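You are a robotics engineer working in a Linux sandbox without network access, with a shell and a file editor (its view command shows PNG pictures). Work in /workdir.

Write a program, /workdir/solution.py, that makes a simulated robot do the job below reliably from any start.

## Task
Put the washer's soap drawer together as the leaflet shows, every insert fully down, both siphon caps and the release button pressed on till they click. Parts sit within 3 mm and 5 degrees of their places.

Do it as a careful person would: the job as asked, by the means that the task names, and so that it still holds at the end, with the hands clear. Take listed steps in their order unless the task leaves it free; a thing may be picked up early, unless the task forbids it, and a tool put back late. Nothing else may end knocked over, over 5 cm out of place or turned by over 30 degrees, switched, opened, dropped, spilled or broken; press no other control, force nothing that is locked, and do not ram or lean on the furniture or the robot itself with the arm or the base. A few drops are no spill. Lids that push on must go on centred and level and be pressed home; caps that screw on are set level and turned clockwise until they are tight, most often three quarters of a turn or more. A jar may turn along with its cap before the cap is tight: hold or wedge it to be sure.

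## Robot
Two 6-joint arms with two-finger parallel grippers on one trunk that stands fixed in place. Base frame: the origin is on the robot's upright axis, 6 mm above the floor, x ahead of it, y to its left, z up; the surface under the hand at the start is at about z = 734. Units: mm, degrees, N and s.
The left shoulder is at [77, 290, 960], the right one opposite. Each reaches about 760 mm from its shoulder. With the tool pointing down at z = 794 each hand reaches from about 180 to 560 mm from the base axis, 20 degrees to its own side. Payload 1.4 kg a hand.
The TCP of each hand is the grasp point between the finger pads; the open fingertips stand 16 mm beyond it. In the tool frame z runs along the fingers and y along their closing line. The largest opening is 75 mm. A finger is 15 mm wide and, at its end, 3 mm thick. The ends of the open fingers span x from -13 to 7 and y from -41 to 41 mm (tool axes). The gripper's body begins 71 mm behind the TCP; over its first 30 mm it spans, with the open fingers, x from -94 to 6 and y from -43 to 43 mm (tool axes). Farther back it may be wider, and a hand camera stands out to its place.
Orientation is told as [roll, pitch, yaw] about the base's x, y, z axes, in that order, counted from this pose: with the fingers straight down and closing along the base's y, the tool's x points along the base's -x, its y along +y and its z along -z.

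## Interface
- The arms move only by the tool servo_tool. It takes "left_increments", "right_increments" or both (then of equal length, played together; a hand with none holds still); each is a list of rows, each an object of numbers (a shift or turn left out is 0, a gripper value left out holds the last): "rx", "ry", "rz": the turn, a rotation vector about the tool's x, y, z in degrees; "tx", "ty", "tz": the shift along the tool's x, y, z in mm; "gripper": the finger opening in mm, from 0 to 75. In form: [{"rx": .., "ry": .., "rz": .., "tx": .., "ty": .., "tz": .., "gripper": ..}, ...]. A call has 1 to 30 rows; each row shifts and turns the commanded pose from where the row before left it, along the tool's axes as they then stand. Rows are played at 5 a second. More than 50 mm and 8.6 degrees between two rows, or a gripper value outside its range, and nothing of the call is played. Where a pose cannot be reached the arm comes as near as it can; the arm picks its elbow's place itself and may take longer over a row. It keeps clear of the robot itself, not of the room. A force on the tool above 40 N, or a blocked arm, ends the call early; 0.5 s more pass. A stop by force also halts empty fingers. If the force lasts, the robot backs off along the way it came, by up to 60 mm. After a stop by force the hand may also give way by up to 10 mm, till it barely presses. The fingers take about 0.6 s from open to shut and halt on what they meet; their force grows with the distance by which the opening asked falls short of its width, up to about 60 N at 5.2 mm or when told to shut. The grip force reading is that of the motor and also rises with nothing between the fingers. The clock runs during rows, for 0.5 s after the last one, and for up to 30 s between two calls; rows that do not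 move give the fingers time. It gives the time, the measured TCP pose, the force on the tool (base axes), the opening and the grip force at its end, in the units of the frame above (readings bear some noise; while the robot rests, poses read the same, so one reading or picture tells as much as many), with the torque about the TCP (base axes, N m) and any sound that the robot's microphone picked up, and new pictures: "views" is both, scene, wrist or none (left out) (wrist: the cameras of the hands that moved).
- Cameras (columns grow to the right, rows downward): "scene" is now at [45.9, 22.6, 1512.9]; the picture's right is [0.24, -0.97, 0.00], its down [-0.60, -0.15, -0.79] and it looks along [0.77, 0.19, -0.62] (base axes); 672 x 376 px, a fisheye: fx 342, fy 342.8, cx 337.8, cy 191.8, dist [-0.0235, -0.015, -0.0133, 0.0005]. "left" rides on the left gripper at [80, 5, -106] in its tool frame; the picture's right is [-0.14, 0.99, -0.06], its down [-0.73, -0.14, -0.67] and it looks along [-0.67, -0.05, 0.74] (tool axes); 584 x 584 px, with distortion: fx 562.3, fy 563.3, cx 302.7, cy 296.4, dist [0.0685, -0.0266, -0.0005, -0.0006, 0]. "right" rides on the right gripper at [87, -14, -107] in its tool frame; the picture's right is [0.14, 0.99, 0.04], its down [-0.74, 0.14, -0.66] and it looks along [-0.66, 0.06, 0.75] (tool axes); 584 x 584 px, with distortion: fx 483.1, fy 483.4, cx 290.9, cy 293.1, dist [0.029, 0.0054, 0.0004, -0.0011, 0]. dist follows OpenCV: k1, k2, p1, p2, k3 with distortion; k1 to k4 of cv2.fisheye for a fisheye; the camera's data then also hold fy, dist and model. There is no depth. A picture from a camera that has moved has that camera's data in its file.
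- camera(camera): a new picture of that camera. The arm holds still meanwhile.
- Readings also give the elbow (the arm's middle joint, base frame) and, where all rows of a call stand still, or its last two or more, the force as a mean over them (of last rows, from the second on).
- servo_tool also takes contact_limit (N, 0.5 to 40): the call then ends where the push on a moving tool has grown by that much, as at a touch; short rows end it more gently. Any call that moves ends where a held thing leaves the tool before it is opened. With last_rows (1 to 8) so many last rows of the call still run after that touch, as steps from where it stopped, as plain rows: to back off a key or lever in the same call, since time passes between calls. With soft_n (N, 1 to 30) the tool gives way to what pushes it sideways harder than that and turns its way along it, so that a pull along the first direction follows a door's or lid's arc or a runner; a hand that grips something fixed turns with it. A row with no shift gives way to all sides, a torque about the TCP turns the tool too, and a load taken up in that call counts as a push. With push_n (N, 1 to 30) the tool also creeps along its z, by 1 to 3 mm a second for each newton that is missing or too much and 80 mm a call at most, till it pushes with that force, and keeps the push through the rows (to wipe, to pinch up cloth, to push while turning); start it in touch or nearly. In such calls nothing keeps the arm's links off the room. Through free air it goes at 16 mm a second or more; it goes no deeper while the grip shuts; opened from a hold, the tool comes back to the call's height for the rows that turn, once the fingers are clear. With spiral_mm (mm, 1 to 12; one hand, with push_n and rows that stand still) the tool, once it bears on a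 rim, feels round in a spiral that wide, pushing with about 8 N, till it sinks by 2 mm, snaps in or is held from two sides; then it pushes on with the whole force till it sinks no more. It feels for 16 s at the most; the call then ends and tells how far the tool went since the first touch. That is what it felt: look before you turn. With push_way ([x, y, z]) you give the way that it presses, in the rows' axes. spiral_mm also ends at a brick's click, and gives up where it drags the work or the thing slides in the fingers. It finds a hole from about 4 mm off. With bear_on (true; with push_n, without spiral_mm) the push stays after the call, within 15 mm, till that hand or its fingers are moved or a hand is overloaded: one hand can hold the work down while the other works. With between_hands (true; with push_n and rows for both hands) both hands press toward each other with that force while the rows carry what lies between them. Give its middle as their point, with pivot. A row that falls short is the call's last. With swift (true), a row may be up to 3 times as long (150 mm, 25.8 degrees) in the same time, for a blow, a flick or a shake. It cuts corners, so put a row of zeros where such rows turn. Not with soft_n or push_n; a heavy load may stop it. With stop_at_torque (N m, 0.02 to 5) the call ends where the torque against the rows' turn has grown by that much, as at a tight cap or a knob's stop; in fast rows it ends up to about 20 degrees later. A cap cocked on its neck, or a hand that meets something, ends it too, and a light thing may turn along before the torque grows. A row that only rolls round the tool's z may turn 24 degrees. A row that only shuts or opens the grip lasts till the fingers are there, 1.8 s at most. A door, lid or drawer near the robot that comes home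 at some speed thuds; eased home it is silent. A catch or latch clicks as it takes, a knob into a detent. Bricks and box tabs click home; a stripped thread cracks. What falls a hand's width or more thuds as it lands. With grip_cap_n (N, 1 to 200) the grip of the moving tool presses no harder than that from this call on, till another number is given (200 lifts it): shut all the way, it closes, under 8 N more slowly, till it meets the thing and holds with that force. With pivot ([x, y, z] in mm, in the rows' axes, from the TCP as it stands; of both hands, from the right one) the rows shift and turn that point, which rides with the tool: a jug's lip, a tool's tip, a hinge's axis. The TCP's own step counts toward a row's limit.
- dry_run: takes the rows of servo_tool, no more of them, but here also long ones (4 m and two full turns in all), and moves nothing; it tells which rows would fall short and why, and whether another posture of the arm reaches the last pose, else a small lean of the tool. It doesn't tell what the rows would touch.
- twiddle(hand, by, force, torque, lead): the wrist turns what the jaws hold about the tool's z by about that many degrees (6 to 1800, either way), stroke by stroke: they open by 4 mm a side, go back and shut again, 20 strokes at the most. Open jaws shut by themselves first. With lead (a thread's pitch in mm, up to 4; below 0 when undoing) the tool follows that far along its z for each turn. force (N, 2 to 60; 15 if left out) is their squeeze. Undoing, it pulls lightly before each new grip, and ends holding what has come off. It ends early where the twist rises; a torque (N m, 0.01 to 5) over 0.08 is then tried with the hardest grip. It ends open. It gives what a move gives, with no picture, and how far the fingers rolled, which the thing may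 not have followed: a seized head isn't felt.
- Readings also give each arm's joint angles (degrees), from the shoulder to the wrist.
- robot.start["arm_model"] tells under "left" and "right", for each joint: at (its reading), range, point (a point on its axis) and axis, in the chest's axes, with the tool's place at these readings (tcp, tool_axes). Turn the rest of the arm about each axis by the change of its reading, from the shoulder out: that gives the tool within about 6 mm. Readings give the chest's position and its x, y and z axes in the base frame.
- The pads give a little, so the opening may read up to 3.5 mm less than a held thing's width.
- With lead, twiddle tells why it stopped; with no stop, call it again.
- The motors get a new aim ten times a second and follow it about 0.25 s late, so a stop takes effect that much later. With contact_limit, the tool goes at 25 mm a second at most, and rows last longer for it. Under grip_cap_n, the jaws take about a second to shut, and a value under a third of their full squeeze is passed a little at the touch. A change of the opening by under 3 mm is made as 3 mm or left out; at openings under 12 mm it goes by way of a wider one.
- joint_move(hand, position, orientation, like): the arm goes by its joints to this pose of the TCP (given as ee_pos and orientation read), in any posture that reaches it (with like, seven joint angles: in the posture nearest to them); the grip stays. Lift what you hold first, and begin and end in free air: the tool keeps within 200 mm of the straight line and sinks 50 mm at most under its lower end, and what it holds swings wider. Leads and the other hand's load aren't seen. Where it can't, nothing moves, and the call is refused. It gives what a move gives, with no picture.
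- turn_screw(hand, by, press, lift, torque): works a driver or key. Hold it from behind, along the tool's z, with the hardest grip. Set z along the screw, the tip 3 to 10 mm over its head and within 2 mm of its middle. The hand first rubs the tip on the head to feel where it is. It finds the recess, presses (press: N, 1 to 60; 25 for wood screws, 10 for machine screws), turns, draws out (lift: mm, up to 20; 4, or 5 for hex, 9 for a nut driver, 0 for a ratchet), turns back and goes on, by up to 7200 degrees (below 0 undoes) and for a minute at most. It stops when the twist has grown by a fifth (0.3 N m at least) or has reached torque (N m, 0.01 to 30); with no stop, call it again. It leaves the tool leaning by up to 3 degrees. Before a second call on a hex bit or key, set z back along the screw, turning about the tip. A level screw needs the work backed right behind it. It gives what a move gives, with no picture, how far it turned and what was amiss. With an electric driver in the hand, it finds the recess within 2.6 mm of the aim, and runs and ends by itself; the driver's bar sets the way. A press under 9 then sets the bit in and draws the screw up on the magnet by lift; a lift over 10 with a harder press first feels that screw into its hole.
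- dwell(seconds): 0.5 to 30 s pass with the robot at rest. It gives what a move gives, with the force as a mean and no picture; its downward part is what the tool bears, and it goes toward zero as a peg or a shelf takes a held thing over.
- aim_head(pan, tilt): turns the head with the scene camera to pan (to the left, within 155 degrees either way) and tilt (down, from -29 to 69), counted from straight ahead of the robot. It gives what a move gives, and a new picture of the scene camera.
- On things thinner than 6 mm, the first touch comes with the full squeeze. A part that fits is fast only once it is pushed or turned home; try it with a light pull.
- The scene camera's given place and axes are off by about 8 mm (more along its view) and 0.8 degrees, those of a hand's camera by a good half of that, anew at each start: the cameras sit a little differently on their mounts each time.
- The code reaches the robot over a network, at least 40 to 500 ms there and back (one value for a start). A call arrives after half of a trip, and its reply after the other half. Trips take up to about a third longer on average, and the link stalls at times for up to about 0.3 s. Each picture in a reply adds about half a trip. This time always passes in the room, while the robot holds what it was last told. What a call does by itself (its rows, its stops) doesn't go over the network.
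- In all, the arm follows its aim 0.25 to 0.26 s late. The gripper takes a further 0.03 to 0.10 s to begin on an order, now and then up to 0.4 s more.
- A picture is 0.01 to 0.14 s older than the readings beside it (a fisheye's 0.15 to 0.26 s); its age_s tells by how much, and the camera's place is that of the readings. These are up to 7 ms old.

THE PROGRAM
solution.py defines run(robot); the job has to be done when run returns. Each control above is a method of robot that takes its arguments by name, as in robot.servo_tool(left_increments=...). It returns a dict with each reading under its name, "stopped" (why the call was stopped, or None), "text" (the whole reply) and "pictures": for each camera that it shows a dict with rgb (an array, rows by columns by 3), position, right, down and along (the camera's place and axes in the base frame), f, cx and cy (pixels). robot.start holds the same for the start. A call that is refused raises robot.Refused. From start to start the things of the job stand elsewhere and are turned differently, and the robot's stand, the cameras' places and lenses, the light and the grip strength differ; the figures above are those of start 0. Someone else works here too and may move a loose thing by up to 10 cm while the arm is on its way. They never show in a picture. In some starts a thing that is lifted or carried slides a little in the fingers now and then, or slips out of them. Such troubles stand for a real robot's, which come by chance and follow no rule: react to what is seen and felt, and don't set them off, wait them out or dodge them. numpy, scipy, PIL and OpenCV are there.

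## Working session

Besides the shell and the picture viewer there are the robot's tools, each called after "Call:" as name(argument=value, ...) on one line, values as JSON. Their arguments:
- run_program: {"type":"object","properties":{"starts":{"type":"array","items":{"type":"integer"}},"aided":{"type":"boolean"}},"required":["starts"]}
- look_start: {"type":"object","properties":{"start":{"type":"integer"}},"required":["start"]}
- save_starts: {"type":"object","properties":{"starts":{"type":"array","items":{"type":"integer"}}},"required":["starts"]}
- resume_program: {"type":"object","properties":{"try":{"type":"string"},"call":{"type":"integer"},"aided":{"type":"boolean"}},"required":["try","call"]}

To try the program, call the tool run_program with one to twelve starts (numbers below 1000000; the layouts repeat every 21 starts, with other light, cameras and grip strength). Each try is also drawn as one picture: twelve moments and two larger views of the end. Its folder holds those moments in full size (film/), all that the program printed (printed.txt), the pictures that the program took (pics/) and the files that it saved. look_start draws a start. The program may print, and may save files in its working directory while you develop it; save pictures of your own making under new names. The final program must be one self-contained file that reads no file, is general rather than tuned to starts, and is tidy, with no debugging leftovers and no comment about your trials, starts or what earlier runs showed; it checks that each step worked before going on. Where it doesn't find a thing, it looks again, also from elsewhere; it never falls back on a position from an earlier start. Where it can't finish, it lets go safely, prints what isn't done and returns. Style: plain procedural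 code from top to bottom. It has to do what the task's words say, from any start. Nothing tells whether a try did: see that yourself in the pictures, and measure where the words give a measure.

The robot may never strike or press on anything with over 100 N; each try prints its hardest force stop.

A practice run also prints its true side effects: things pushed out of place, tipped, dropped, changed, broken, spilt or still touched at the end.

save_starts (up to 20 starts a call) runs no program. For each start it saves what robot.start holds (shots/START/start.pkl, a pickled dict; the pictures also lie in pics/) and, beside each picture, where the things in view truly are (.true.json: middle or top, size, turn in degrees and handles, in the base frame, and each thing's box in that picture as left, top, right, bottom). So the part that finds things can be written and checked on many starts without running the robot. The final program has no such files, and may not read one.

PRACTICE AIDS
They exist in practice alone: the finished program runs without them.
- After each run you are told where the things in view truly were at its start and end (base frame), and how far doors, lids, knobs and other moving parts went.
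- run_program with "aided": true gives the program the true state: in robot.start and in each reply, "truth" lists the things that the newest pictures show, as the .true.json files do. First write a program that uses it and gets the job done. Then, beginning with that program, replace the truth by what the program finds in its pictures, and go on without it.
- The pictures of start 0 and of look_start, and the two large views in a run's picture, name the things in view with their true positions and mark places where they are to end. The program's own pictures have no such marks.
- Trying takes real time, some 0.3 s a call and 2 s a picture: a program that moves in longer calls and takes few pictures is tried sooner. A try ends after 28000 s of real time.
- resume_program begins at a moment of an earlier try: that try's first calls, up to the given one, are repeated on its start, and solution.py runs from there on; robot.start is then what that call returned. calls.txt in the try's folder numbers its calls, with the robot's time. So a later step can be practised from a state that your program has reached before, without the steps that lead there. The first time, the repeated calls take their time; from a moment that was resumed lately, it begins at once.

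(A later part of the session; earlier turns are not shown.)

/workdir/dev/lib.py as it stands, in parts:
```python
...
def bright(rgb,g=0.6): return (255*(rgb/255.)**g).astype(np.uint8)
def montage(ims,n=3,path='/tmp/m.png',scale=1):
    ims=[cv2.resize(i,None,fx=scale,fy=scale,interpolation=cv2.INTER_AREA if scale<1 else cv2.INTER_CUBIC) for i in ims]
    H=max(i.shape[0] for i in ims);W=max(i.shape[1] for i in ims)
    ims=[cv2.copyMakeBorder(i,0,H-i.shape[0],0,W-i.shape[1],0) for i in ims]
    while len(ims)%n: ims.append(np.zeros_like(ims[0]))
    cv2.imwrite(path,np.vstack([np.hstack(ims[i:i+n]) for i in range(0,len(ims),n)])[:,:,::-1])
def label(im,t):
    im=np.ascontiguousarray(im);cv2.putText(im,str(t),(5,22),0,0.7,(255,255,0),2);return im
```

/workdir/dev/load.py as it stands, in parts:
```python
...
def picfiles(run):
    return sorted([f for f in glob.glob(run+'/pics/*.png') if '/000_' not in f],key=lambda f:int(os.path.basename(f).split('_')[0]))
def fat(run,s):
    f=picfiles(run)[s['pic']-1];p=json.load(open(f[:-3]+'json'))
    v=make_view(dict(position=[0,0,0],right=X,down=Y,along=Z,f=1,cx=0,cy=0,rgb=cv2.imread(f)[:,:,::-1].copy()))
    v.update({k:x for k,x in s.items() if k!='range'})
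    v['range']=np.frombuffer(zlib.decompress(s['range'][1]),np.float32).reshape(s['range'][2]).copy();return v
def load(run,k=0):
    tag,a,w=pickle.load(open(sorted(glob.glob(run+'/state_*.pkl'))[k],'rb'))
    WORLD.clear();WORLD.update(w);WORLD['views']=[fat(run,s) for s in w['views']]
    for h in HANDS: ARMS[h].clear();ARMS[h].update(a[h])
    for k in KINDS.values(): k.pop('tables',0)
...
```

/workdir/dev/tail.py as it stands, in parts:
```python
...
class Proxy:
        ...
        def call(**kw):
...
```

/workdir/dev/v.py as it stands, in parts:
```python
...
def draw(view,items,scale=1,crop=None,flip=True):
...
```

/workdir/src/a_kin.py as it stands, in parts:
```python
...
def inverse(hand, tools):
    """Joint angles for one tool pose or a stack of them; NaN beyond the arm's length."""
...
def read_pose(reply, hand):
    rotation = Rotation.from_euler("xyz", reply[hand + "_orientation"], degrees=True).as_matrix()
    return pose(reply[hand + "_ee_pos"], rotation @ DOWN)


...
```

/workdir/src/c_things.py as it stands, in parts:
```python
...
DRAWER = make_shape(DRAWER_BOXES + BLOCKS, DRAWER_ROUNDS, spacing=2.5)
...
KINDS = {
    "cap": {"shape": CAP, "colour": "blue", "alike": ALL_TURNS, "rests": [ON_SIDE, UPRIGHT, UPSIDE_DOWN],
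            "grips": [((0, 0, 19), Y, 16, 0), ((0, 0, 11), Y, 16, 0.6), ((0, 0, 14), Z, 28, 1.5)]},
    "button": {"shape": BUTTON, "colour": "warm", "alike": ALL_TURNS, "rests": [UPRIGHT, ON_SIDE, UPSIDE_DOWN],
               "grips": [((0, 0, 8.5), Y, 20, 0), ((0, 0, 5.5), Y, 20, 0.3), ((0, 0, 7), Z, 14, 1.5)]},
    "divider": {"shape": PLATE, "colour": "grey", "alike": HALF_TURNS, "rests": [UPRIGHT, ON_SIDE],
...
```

```bash
cd /workdir && grep -v -E "tour|spot|end " $(ls -d runs/* | tail -1)/log.txt | cut -c1-170
```

```text
29/13 checkpoint 0
31/14 inspect divider 0.61 [ 3.2 -0.7  0.5 -0.2 -0.1 -0.1]
31/14 plan divider left 0.99 True 29.0 [-20, -20]
33/15 take divider 0.58 153 [ 5.   2.5 -0.6 -0.2  0.   0.4]
39/15 gripped [-0.2  0.5  0.1 -0.4  0.2  0.1] 2.1 [ 0.2 -0.4 -0.1  0.4 -0.2 -0.1]
43/16   drawer left 0.67 495 [-0.9  0.8  0.8 -0.2 -1.5  0.2]
44/17   drawer right 0.67 1529 [-1.6  0.5 -0.1  0.1 -0.3  0.1]
44/17 in hand 2 0.5 331 [ 6.3  0.1 -5.7 -0.1  1.2 -0.1]
53/17 lined up [-0.3  0.8 -0.7  0.1  0.1 -0.1] [ 0.8 -1.2 50.7 -2.9 -0.1  0.1]
54/18   drawer left 0.64 386 [-0.5 -0.2 -0.2  0.  -0.3 -0. ]
55/19   drawer right 0.69 1485 [-1.3  0.9 -0.1  0.3 -0.4  0.1]
55/19 in hand 2 0.56 336 [ 1.9 -0.   3.3  0.1 -1.4 -0. ]
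63/19 lined up [ 0.3 -0.2  3.9 -0.5  0.2 -0. ] [-0.2 -1.8 46.1 -2.8  0.5  0. ]
64/19   feel 0 [ 0.5 -2.2 -4.5 -3.   0.1 -0. ] [0. 0.] [ 5.8 -4.2  0.1]
65/19   feel 0 [ 0.5 -2.4 -7.6 -3.   0.1 -0. ] [0. 0.] [ 5.3 -4.1  0.8]
66/19   push 0.0 [ 1.4 -2.3 27.  -0.6 -0.1  0.2] [ 6.  -3.7  0.4] 2.1
67/19   push 0.0 [ 0.1 -1.1 20.8 -0.3 -0.2  0. ] [ 5.3 -5.4  0.3] 2.1
68/19   push 0.0 [ 1.1 -2.4 17.3 -0.3 -0.1 -0.2] [ 0.2 -0.8  1.4] 2.1
69/19   push 0.0 [ 0.2 -1.6 14.1 -0.4 -0.   0. ] [-2.   0.2  1.7] 2.1
70/19   push 0.0 [ 0.  -1.5 13.2 -0.4 -0.  -0.2] [-0.1 -0.8  2.5] 2.1
71/19   push 4.0 [ 0.2 -3.1  0.5 -0.6  0.2  0.1] [-3.3  2.7  3.1] 2.1
72/19   push 4.0 [-0.7 -2.   1.  -0.4  0.2  0.1] [ 3.9 -4.2  5.4] 2.1
73/19   push 8.0 [-0.5 -3.4 -0.7 -0.5  0.2 -0.1] [-0.7  0.   8.7] 2.1
74/19   push 8.0 [-1.3 -2.6 -0.7 -0.5  0.2 -0.1] [0.3 0.3 9.8] 2.1
75/19   push 12.0 [-1.9 -3.2 -1.7 -0.6  0.2  0. ] [-0.9  0.4 13.8] 2.1
76/19   push 16.0 [-1.  -3.4 -2.6 -0.5  0.3 -0.1] [ 0.8  0.1 18. ] 2.1
77/19 relaxed [ 0.2 -1.1  0.8 -0.1 -0.   0. ]
82/20   drawer left 0.63 389 [ 0.5  0.3  0.9 -0.4 -1.5 -0. ]
83/21   drawer right 0.71 1518 [-0.9  1.6 -0.1  0.1 -0.3  0.3]
83/21 RESULT divider 0.54 [ 0.3  0.4  1.   0.  -0.1  0. ]
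83/21 checkpoint 1
85/22 inspect grille 0.84 [-0.2  0.5  0.6 -0.1  0.2  0. ]
85/22 plan grille right 0.46 True 38.0 [-5, -5]
87/23 take grille 0.81 573 [ 0.2 -1.4 -0.   0.3 -0.   0.1]
95/23 gripped [ 0.6 -0.4 -0.3  0.3  0.   0.1] 11.0 [-0.3  1.6  0.4  0.1 -0.  -0. ]
100/24   drawer right 0.66 707 [ 0.9  0.7  1.8  0.3 -0.1  0.1]
101/25   drawer left 0.64 674 [-2.  -0.8 -0.3 -0.3  0.3  0. ]
101/25 in hand 2 0.78 868 [ 0.2 -0.1  0.3 -0.1 -0.2 -0. ]
105/25 lined up [-0.5 -0.1  1.5 -0.1  0.1  0.2] [-1.6 -1.  10.  -2.9  1.6 -0.2]
106/26   drawer right 0.65 549 [-0.6  0.   0.1 -0.1 -0.1  0. ]
107/27   drawer left 0.65 680 [-2.2 -1.3 -0.3 -0.4  0.3 -0.1]
107/27 in hand 2 0.77 863 [ 0.   0.  -0.2  0.3 -0.  -0. ]
115/27 lined up [-2.2 -0.7 -3.2 -0.7  0.5 -0.1] [-2.1  0.7 14.7 -2.5  2.1  0.1]
116/27   feel 0 [-2.5 -0.1  7.9 -2.8  1.7  0.2] [0. 0.] [-6.3 -3.8 -0.8]
117/27   feel 0 [-0.5  0.2  6.7 -2.8  1.7 -0.1] [0. 0.] [2.8 1.  0.9]
118/27   feel 0 [-3.3  2.   5.9 -2.3  1.8  0.1] [0. 0.] [-4.3 -2.8 -0.2]
119/27   feel 0 [-2.5  2.   5.  -2.7  1.9 -0. ] [0. 0.] [-3.6 -1.5 -0.4]
120/27   feel 0 [-0.9  0.4  4.1 -3.   1.6 -0.1] [0. 0.] [-2.5 -0.7  1.2]
121/27   feel 0 [-1.2 -2.3 -0.3 -3.3  1.3  0. ] [0. 0.] [7.  3.5 1.4]
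122/27   feel 0 [-0.5 -2.1 -0.4 -3.   1.7 -0.1] [0. 0.] [6.4 3.3 1.5]
123/27   feel 1 [ 1.  -1.7 -1.3 -3.   1.5 -0.1] [0. 0.] [-5.4 -2.7  1.7]
124/27   feel 1 [ 0.5 -1.5 -1.7 -3.   1.6  0. ] [0. 0.] [1.3 2.8 6.2]
125/27   feel 1 [ 2.3 -0.4 -1.8 -2.7  1.2 -0.1] [0.3 0.3] [-6.2 -3.2  0.7]
126/27   feel 1 [ 1.6  0.6 -3.  -2.8  1.4  0.2] [0.1 0.2] [-3.1 -1.3  1.1]
127/27   push 0.0 [-0.6 -0.2 -1.5 -0.3  0.4  0. ] [ 6.   3.7 -0.5] 11.0
128/27   push 0.0 [-0.4 -0.3 -2.5 -0.1  0.4 -0. ] [4.8 3.5 3.5] 11.0
129/27   push 4.0 [-0.5 -0.6 -3.5 -0.2  0.4 -0.1] [-3.1 -3.1  5. ] 11.0
130/27   push 8.0 [-1.  -0.8 -4.6 -0.2  0.4  0.1] [ 0.9 -1.1  9.9] 11.0
131/27   push 12.0 [-0.3 -0.9 -5.6 -0.4  0.5 -0.1] [-1.3 -0.5 12.6] 11.0
132/27 relaxed [ 0.1  0.1  0.1 -0.2  0.5 -0.1]
137/28   drawer right 0.72 786 [ 0.9  0.2  1.3  0.2 -0.2  0.1]
138/29   drawer left 0.68 654 [-1.8 -1.4 -0.5 -0.4  0.3 -0.1]
138/29 RESULT grille 0.69 [ 0.7 -0.4 -0.9 -0.5  0.2  0.1]
138/29 checkpoint 2
140/30 inspect strainer 0.73 [ 1.   0.  -1.1 -0.4 -0.6 -0.1]
140/30 plan strainer right 0.22 True 30.0 [-1, 0]
142/31 take strainer 0.69 429 [-1.1 -1.5 -0.1 -0.4  1.1 -0.2]
149/31 gripped [ 0.2 -0.6  1.   0.3 -0.3 -0.2] 3.0 [ 2.1 -0.4 -0.7 -0.3 -0.2  0.1]
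153/32   drawer right 0.63 796 [-0.2  0.6  0.   0.  -0.2  0.3]
154/33   drawer left 0.74 399 [-0.1 -0.8  1.3 -0.3  0.6  0.3]
154/33 in hand 2 0.61 638 [ 0.1  0.  -2.1  0.2  0.   0.1]
163/33 lined up [ 0.   0.5  1.  -0.1 -0.4  0.3] [-1.  -1.5 49.  -3.4  3.1 -0.3]
164/34   drawer right 0.62 801 [ 0.1  0.4  0.5  0.1 -0.  -0.1]
165/35   drawer left 0.73 390 [-0.3 -0.7  1.3 -0.3  0.5  0.2]
165/35 in hand 2 0.65 639 [-0.3  0.1  1.   0.1  0.4  0. ]
172/35 lined up [-0.4 -0.4 -0.4 -0.4 -0.2  0.2] [-1.9 -1.1 50.4 -3.2  3.4 -0.2]
173/35   feel 0 [-2.1 -1.1  1.9 -3.1  3.3 -0.1] [0. 0.] [4.4 0.8 0.1]
174/35   feel 0 [-1.6 -0.3 -2.4 -2.7  3.2  0. ] [0. 0.] [0.7 0.3 1. ]
175/35   feel 0 [-0.8 -0.2 -6.3 -2.9  3.  -0.1] [0. 0.] [0.9 0.8 0.8]
176/35   push 0.0 [ 0.1  0.1 28.1 -0.5  0.  -0.1] [ 4.7  2.1 -0.4] 3.0
177/35   push 0.0 [ 0.1  0.6 20.2  0.1  0.1 -0.1] [ 4.2  2.6 -0.5] 3.0
178/35   push 0.0 [ 0.1  0.  16.5  0.   0.1 -0.1] [-0.3  0.1  1.8] 3.0
179/35   push 0.0 [ 0.8  0.1 13.   0.   0.1 -0. ] [-0.8  1.1  1.8] 3.0
180/35   push 0.0 [ 0.2 -0.3  6.4  0.1  0.2 -0.1] [1.7 0.  1.5] 3.0
181/35   push 0.0 [ 0.5 -0.3 -0.1 -0.2  0.  -0. ] [-4.9 -1.9  0.6] 3.0
182/35   push 0.0 [ 0.4 -0.  -1.5  0.   0.1 -0.1] [0.2 0.5 1.3] 3.0
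183/35   push 4.0 [ 0.8  0.2 -2.6  0.   0.  -0.1] [-4.6 -2.9  4.3] 3.0
184/35   push 8.0 [ 0.4 -0.2 -3.5 -0.1  0.  -0. ] [ 2.   1.5 13.1] 3.0
185/35   push 12.0 [ 0.9 -0.1 -4.2 -0.1 -0.1 -0.1] [ 3.1  1.9 16.9] 3.0
186/35   push 16.0 [ 0.2 -0.5 -4.9 -0.1 -0.1 -0. ] [ 2.2  1.3 19.1] 3.0
187/35 relaxed [ 0.3  0.1 -1.4  0.   0.1 -0.1]
192/36   drawer right 0.66 832 [ 0.3  0.5  1.1  0.1 -0.3  0.2]
193/37   drawer left 0.48 608 [-1.  -2.6  7.6  0.3 -0.3  0.2]
193/37 RESULT strainer 0.44 [ 0.6  0.2 -7.2  0.7  0.7 -0.7]
193/37 checkpoint 3
195/38 inspect button 0.69 [ 1.1 -0.5 -2.2 -0.1 -0.1  5. ]
195/38 plan release button right 0.96 True 46.0 [0, 0]
197/39 take button 0.67 96 [ 0.7 -2.  -1.5 -0.1 -0.2 -5. ]
207/39 gripped [ 0.2 -0.5 -2.3  0.1  0.3 -0.2] 18.8 [ 0.2 -0.3  2.3 -0.4 -0.2  0.3]
211/40   drawer right 0.82 224 [-0.2  1.5 -0.1 -0.3  0.1  0.2]
212/41   drawer left 0.77 305 [-1.  -0.2 -0.5 -0.2  0.2  0.3]
212/41 in hand 2 0.26 117 [  1.5  -0.2   8.3  -0.4 -11.5  -0. ]
212/41 TROUBLE the button is not to be seen in the hand
```

```bash
cd /workdir && cat > dev/show.py <<'E'
"""show.py run call [call...]  : draws kept fits"""
exec(open('/workdir/dev/load.py').read())
run=sys.argv[1] if '/' in sys.argv[1] else sorted(glob.glob('runs/*_start'+sys.argv[1]))[-1];ims=[];CR=int(os.environ.get('C',400));SC=int(os.environ.get('S',1))
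for k in pickle.load(open(run+'/kept.pkl','rb')):
    if k[0]=='track' and str(k[1]) in sys.argv[2:]:
        S=KINDS[k[2]]['shape']
        for s in k[3]: ims.append(label(draw(fat(run,s),[(S,k[4]['pose'])]+[(S,k[5])]*int(os.environ.get('G',1)),SC,CR),'%d %.2f'%(k[1],k[4]['merit'])))
    if k[0]=='drawer' and 'd%d'%k[1] in sys.argv[2:]: ims.append(label(cv2.resize(draw(fat(run,k[2]),[(DRAWER,k[3]['pose'])]),(CR,CR),interpolation=cv2.INTER_AREA),k[1]))
for a in sys.argv[2:]:
    if a[0]=='p': ims.append(label(cv2.resize(bright(cv2.imread(picfiles(run)[int(a[1:])-1])[::-1,::-1,::-1]),(CR,CR),interpolation=cv2.INTER_AREA),a))
montage(ims,min(len(ims),int(os.environ.get('N',4))))
E
python dev/show.py 0 31 33 44 55 212 197 d193 154
```

```text
(no output)
```

View /tmp/m.png

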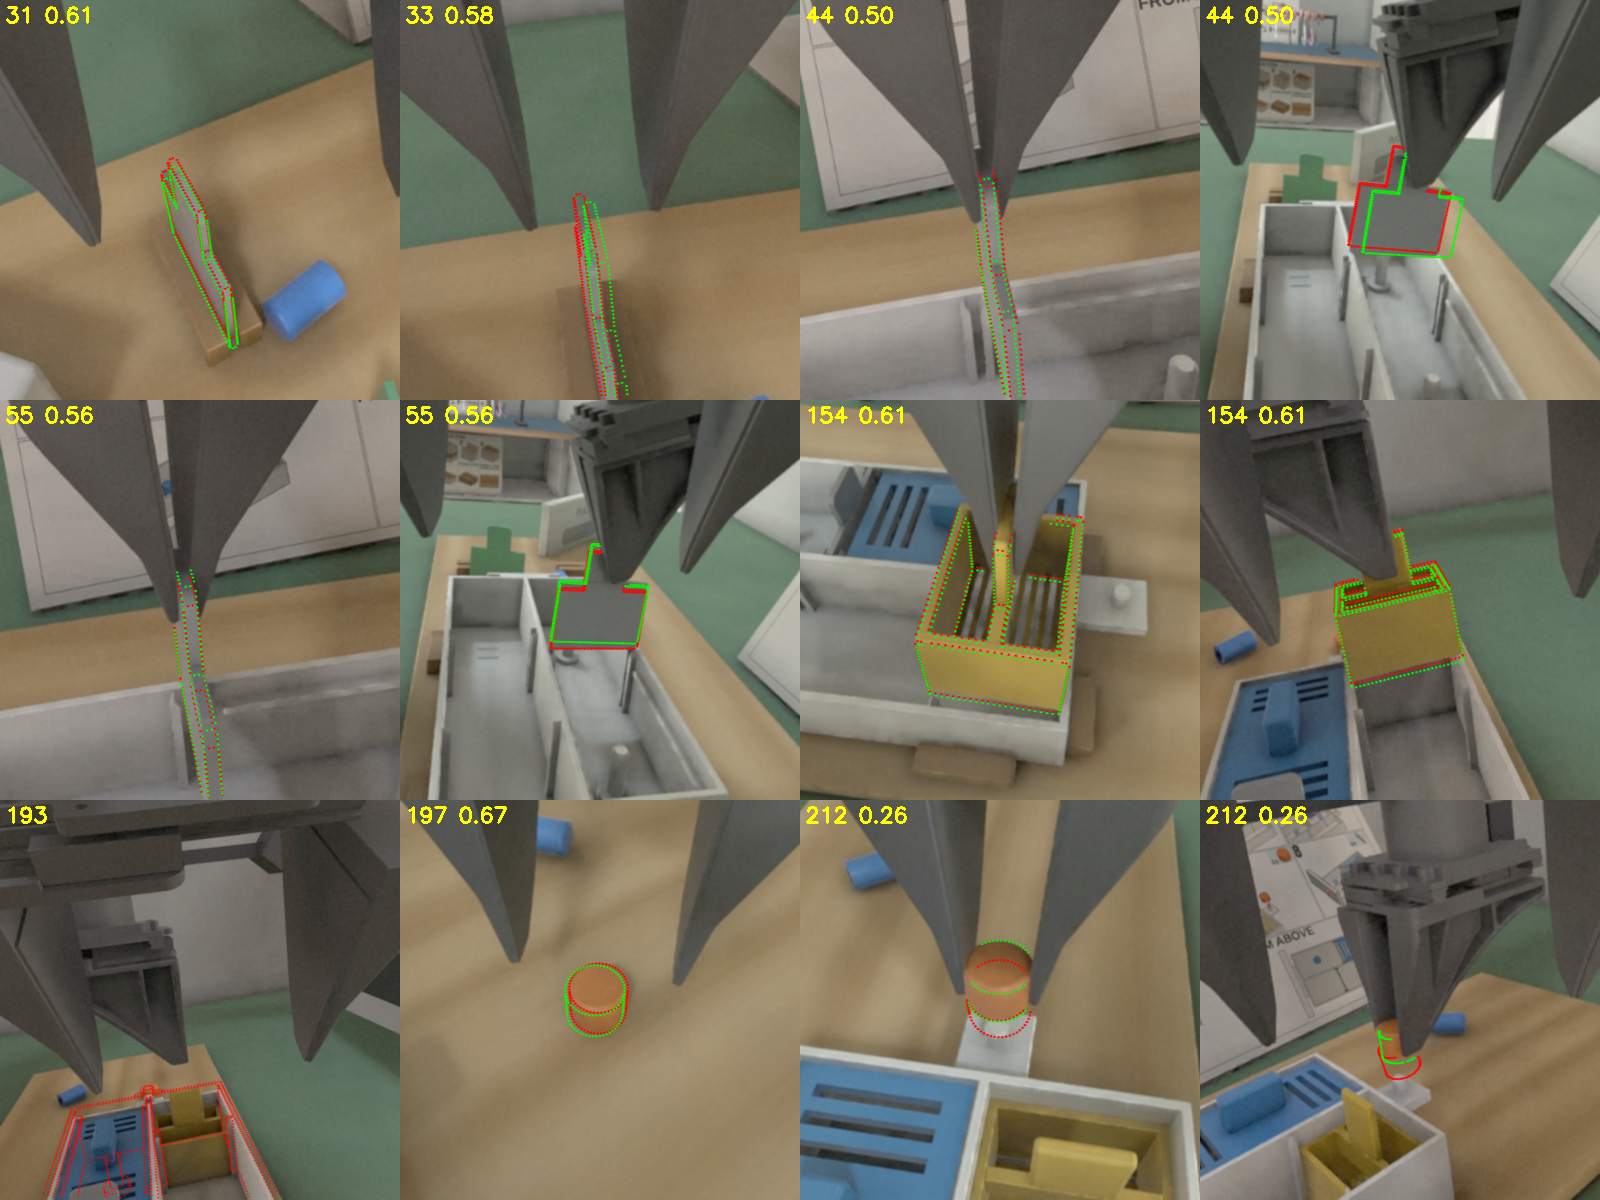

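```bash
cd /workdir && cat > dev/joints.py <<'E'
exec(open('/workdir/dev/load.py').read())
run=sys.argv[1] if '/' in sys.argv[1] else sorted(glob.glob('runs/*_start'+sys.argv[1]))[-1];h=sys.argv[2]
R=pickle.load(open(run+'/replies.pkl','rb'));last=None
f=lambda v,n=2:' '.join('%5.*f'%(n,x) for x in v)
for i,(n,aim,k,r) in enumerate(R,1):
    if h+'_ee_pos' not in r: continue
    q=inverse(h,read_pose(r,h))
    if int(sys.argv[3])<=i<=int(sys.argv[4]): print(i,'cmd',f(aim[h]-last),'| moved',f(q-last),'| F',f(r[h+'_ft_force'],1))
    last=q
E
python dev/joints.py 0 right 102 127; python dev/joints.py 0 left 56 72; python - <<'E'
import pickle
R=pickle.load(open('/workdir/runs/013_start0/replies.pkl','rb'))
print(R[75][3]['text'][:1200]);print(R[75][3].keys())
E
```

```text
102 cmd  0.05 -2.02  1.70 -2.00  0.08  1.31 | moved  0.05 -0.43  1.09 -0.80 -0.00  0.63 | F   5.3   3.4   0.3
103 cmd -0.01 -1.76  0.04 -1.41  0.10 -0.02 | moved  0.00 -0.10  0.02 -0.16 -0.02 -0.13 | F  -1.5  -0.2  -1.4
104 cmd -0.01 -1.82  0.04 -1.58  0.10 -0.02 | moved -0.01 -0.01 -0.06 -1.09  0.01 -0.01 | F   5.9   3.1  -0.2
105 cmd -0.01 -1.93  0.04  1.13  0.10 -0.02 | moved -0.00 -0.08  0.12  0.32 -0.02  0.04 | F   5.9   4.7  -1.0
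108 cmd -0.01 -0.23  0.04  0.72  0.94 -0.02 | moved  0.02  0.06  0.48 -0.07  0.39  0.04 | F   2.9   1.2   0.8
109 cmd -0.01 -0.23 -1.91  1.57 -0.80 -0.02 | moved -0.00 -0.00 -0.20  0.66 -0.19 -0.06 | F  -2.6  -1.1  -1.7
110 cmd -0.01  1.07 -2.08  1.07  0.10 -0.02 | moved  0.01  0.04 -1.68  0.87  0.13  0.01 | F  -4.3  -2.4  -0.3
111 cmd -0.01  1.50  0.04 -0.17 -0.81 -0.02 | moved -0.05  0.02  0.01 -0.06 -0.13  0.04 | F  -0.7  -0.6   0.4
112 cmd -0.01  1.80  0.04 -0.17  0.10 -0.02 | moved -0.04  0.80 -0.09  0.13  0.15  0.03 | F  -4.3  -2.7  -0.7
113 cmd -0.01 -2.19  1.79 -1.50  0.10 -0.02 | moved  0.03 -0.20  1.08 -0.76 -0.04 -0.11 | F   6.9   4.2   0.0
114 cmd -0.01 -2.46  0.04 -0.17  0.10  0.92 | moved -0.02 -0.18  0.01  0.12 -0.04  0.41 | F   2.4   2.5  -1.6
115 cmd -0.01 -2.64  0.04 -0.99  0.10 -0.02 | moved -0.08 -0.98  0.14 -0.58  0.09  0.03 | F   5.7   4.4  -0.7
116 cmd  0.34  1.99 -2.06  1.40 -0.88 -0.82 | moved  0.21  0.71 -1.26  1.04 -0.28 -0.05 | F  -6.3  -3.8  -0.8
117 cmd -0.28 -0.21  1.60 -1.26 -0.60 -0.82 | moved -0.23 -0.20  0.66 -0.46 -0.00 -0.07 | F   2.8   1.0   0.9
118 cmd  0.40  1.34  0.02 -0.92 -0.59 -0.73 | moved  0.22  0.19 -0.20 -0.53 -0.08 -0.08 | F  -4.3  -2.8  -0.2
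119 cmd -0.30  1.97 -2.05  1.45  0.79  0.00 | moved -0.17  0.49 -0.74  0.60  0.21  0.11 | F  -3.6  -1.5  -0.4
120 cmd  0.02  1.33  0.06  0.53 -0.72 -0.02 | moved -0.02 -0.06  0.38  0.09 -0.11 -0.04 | F  -2.5  -0.7   1.2
121 cmd  0.36 -1.54  1.82 -1.57 -0.61 -0.71 | moved  0.23  0.00  1.03 -0.63 -0.11 -0.09 | F   7.0   3.5   1.4
122 cmd -0.28 -1.69  2.08 -2.08  0.81 -0.04 | moved -0.16 -0.89  1.68 -1.26  0.19  0.02 | F   6.4   3.3   1.5
123 cmd -0.34  1.38 -0.94 -1.03 -0.69  0.80 | moved -0.11  0.08  0.07 -0.04 -0.17  0.11 | F  -5.4  -2.7   1.7
124 cmd -0.36  1.29  0.99 -1.18  0.13  0.81 | moved -0.00  0.07 -0.05 -0.06  0.09  0.10 | F   1.3   2.8   6.2
125 cmd -0.51  1.30  0.05 -1.25 -1.09  0.79 | moved -0.05 -0.02  0.10 -0.14 -0.50 -0.07 | F  -6.2  -3.2   0.7
126 cmd -0.43  1.69 -1.65  0.35  1.01  0.91 | moved -0.06  0.46 -0.62  0.19  0.24  0.36 | F  -3.1  -1.3   1.1
127 cmd  1.42 -4.15  7.02 -6.13 -3.18 -2.00 | moved  1.08 -2.53  6.04 -5.40 -2.16 -1.25 | F   6.0   3.7  -0.5
56 cmd  0.43  2.35 -4.15  3.29 -1.24  0.01 | moved  0.14  0.16 -1.50  1.33 -0.82 -0.12 | F  -6.1   3.6  -0.3
57 cmd  0.03  2.61 -3.13  2.38  1.19  0.01 | moved -0.06  1.25 -2.45  1.93  0.43  0.10 | F  -4.3   2.7   0.3
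58 cmd  0.03  1.61 -0.19 -0.01  0.94  0.01 | moved -0.06  0.51 -0.05  0.19  0.33  0.00 | F  -6.0   4.5  -1.0
59 cmd  0.51 -1.62 -0.19 -0.59 -1.07  0.01 | moved  0.10 -0.14  0.01 -0.10 -0.59 -0.04 | F   0.5  -0.7  -1.6
60 cmd  0.03 -0.18 -0.19 -0.01  1.01  0.01 | moved -0.10 -0.05  0.22 -0.14  0.36  0.00 | F   4.3  -2.6   1.4
61 cmd  0.62 -0.18 -0.19 -0.64 -0.84  0.01 | moved  0.08  0.05 -0.10  0.07 -0.13  0.03 | F  -0.1  -0.5   0.5
62 cmd  0.03 -0.18 -0.19 -0.77  0.84  0.01 | moved -0.07 -0.08  0.18 -0.76  0.15 -0.07 | F   3.8  -2.7   0.2
63 cmd  0.03 -0.18 -0.19  1.07  0.88  0.01 | moved  0.01 -0.05  0.63 -0.04  0.18  0.00 | F   4.1  -3.1   1.2
64 cmd  0.39 -1.61  1.62 -1.58 -1.14 -0.80 | moved  0.09 -0.10  1.48 -1.47 -0.43 -0.00 | F   5.8  -4.2   0.1
65 cmd  0.30 -1.44  1.29 -1.33 -0.70 -0.79 | moved -0.01 -0.01  0.72 -0.71  0.00  0.01 | F   5.3  -4.1   0.8
66 cmd -0.72 -4.94  8.81 -7.63  2.62  0.86 | moved -0.70 -2.96  8.12 -7.07  1.52  0.53 | F   6.0  -3.7   0.4
67 cmd  0.22 -1.52  2.20 -2.53  1.10 -1.07 | moved  0.14 -0.18  1.82 -1.99  0.04 -0.30 | F   5.3  -5.4   0.3
68 cmd -0.18  1.40  1.21 -1.69  1.06 -0.76 | moved -0.21  0.14  0.54 -0.64  0.05 -0.07 | F   0.2  -0.8   1.4
69 cmd  0.28  1.45  1.11 -1.69  1.01  0.02 | moved  0.13  0.42 -0.06 -0.20  0.03  0.10 | F  -2.0   0.2   1.7
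70 cmd  0.02  1.22  1.56 -2.07  0.97 -0.78 | moved  0.01  0.01  0.20 -0.25 -0.06 -0.21 | F  -0.1  -0.8   2.5
71 cmd -0.13  2.69  2.27 -1.24  0.88  0.83 | moved -0.16  0.89  1.23 -1.76  0.13  0.42 | F  -3.3   2.7   3.1
72 cmd  0.28 -0.05  2.01 -1.05  0.75 -0.98 | moved  0.11 -0.18  0.26 -0.26  0.10 -0.14 | F   3.9  -4.2   5.4
time_s: 154.4
left_ee_pos: [481.2, 0.5, 807.0]
left_orientation: [-0.2, -20.5, 3.8]
left_ft_force: [0.8, 0.1, 18.0]
left_torque: [-0.04, 0.28, 0.04]
left_finger_gap: 2.1
left_finger_force: 59.2
left_joint angles: [36.6, 55.6, 0.0, 61.9, 46.4, 102.9, 38.5]
left_elbow: [250.9, 157.9, 1109.0]
right_ee_pos: [429.0, -126.2, 918.9]
right_orientation: [-0.6, -35.2, 74.9]
right_ft_force: [0.6, -0.6, 1.3]
right_torque: [-0.09, 0.06, -0.07]
right_finger_gap: 75.0
right_finger_force: 0.0
right_joint angles: [18.3, 17.4, 0.0, 100.9, 40.0, 61.6, -50.8]
right_elbow: [153.9, -269.1, 1211.9]
left joints allow a turn about the tool's z of: [70.0, -80.0]
chest position: [-0.2, -0.0, 960.0]
chest axes: [[1.0, 0.0, 0.0003], [0.0, 1.0, 0.0], [-0.0003, 0.0, 1.0]]
head pan, tilt: [-8.0, 54.1]
dict_keys(['stopped', 'text', 'time_s', 'left_ee_pos', 'left_orientation', 'left_ft_force', 'left_torque', 'left_finger_gap', 'left_finger_force', 'left_joint angles', 'left_elbow', 'right_ee_pos', 'right_orientation', 'right_ft_force', 'right_torque', 'right_finger_gap', 'right_finger_force', 'right_joint angles', 'right_elbow', "left joints allow a turn about the tool's z of", 'chest position', 'chest axes', 'head pan, tilt', 'truth'])
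```

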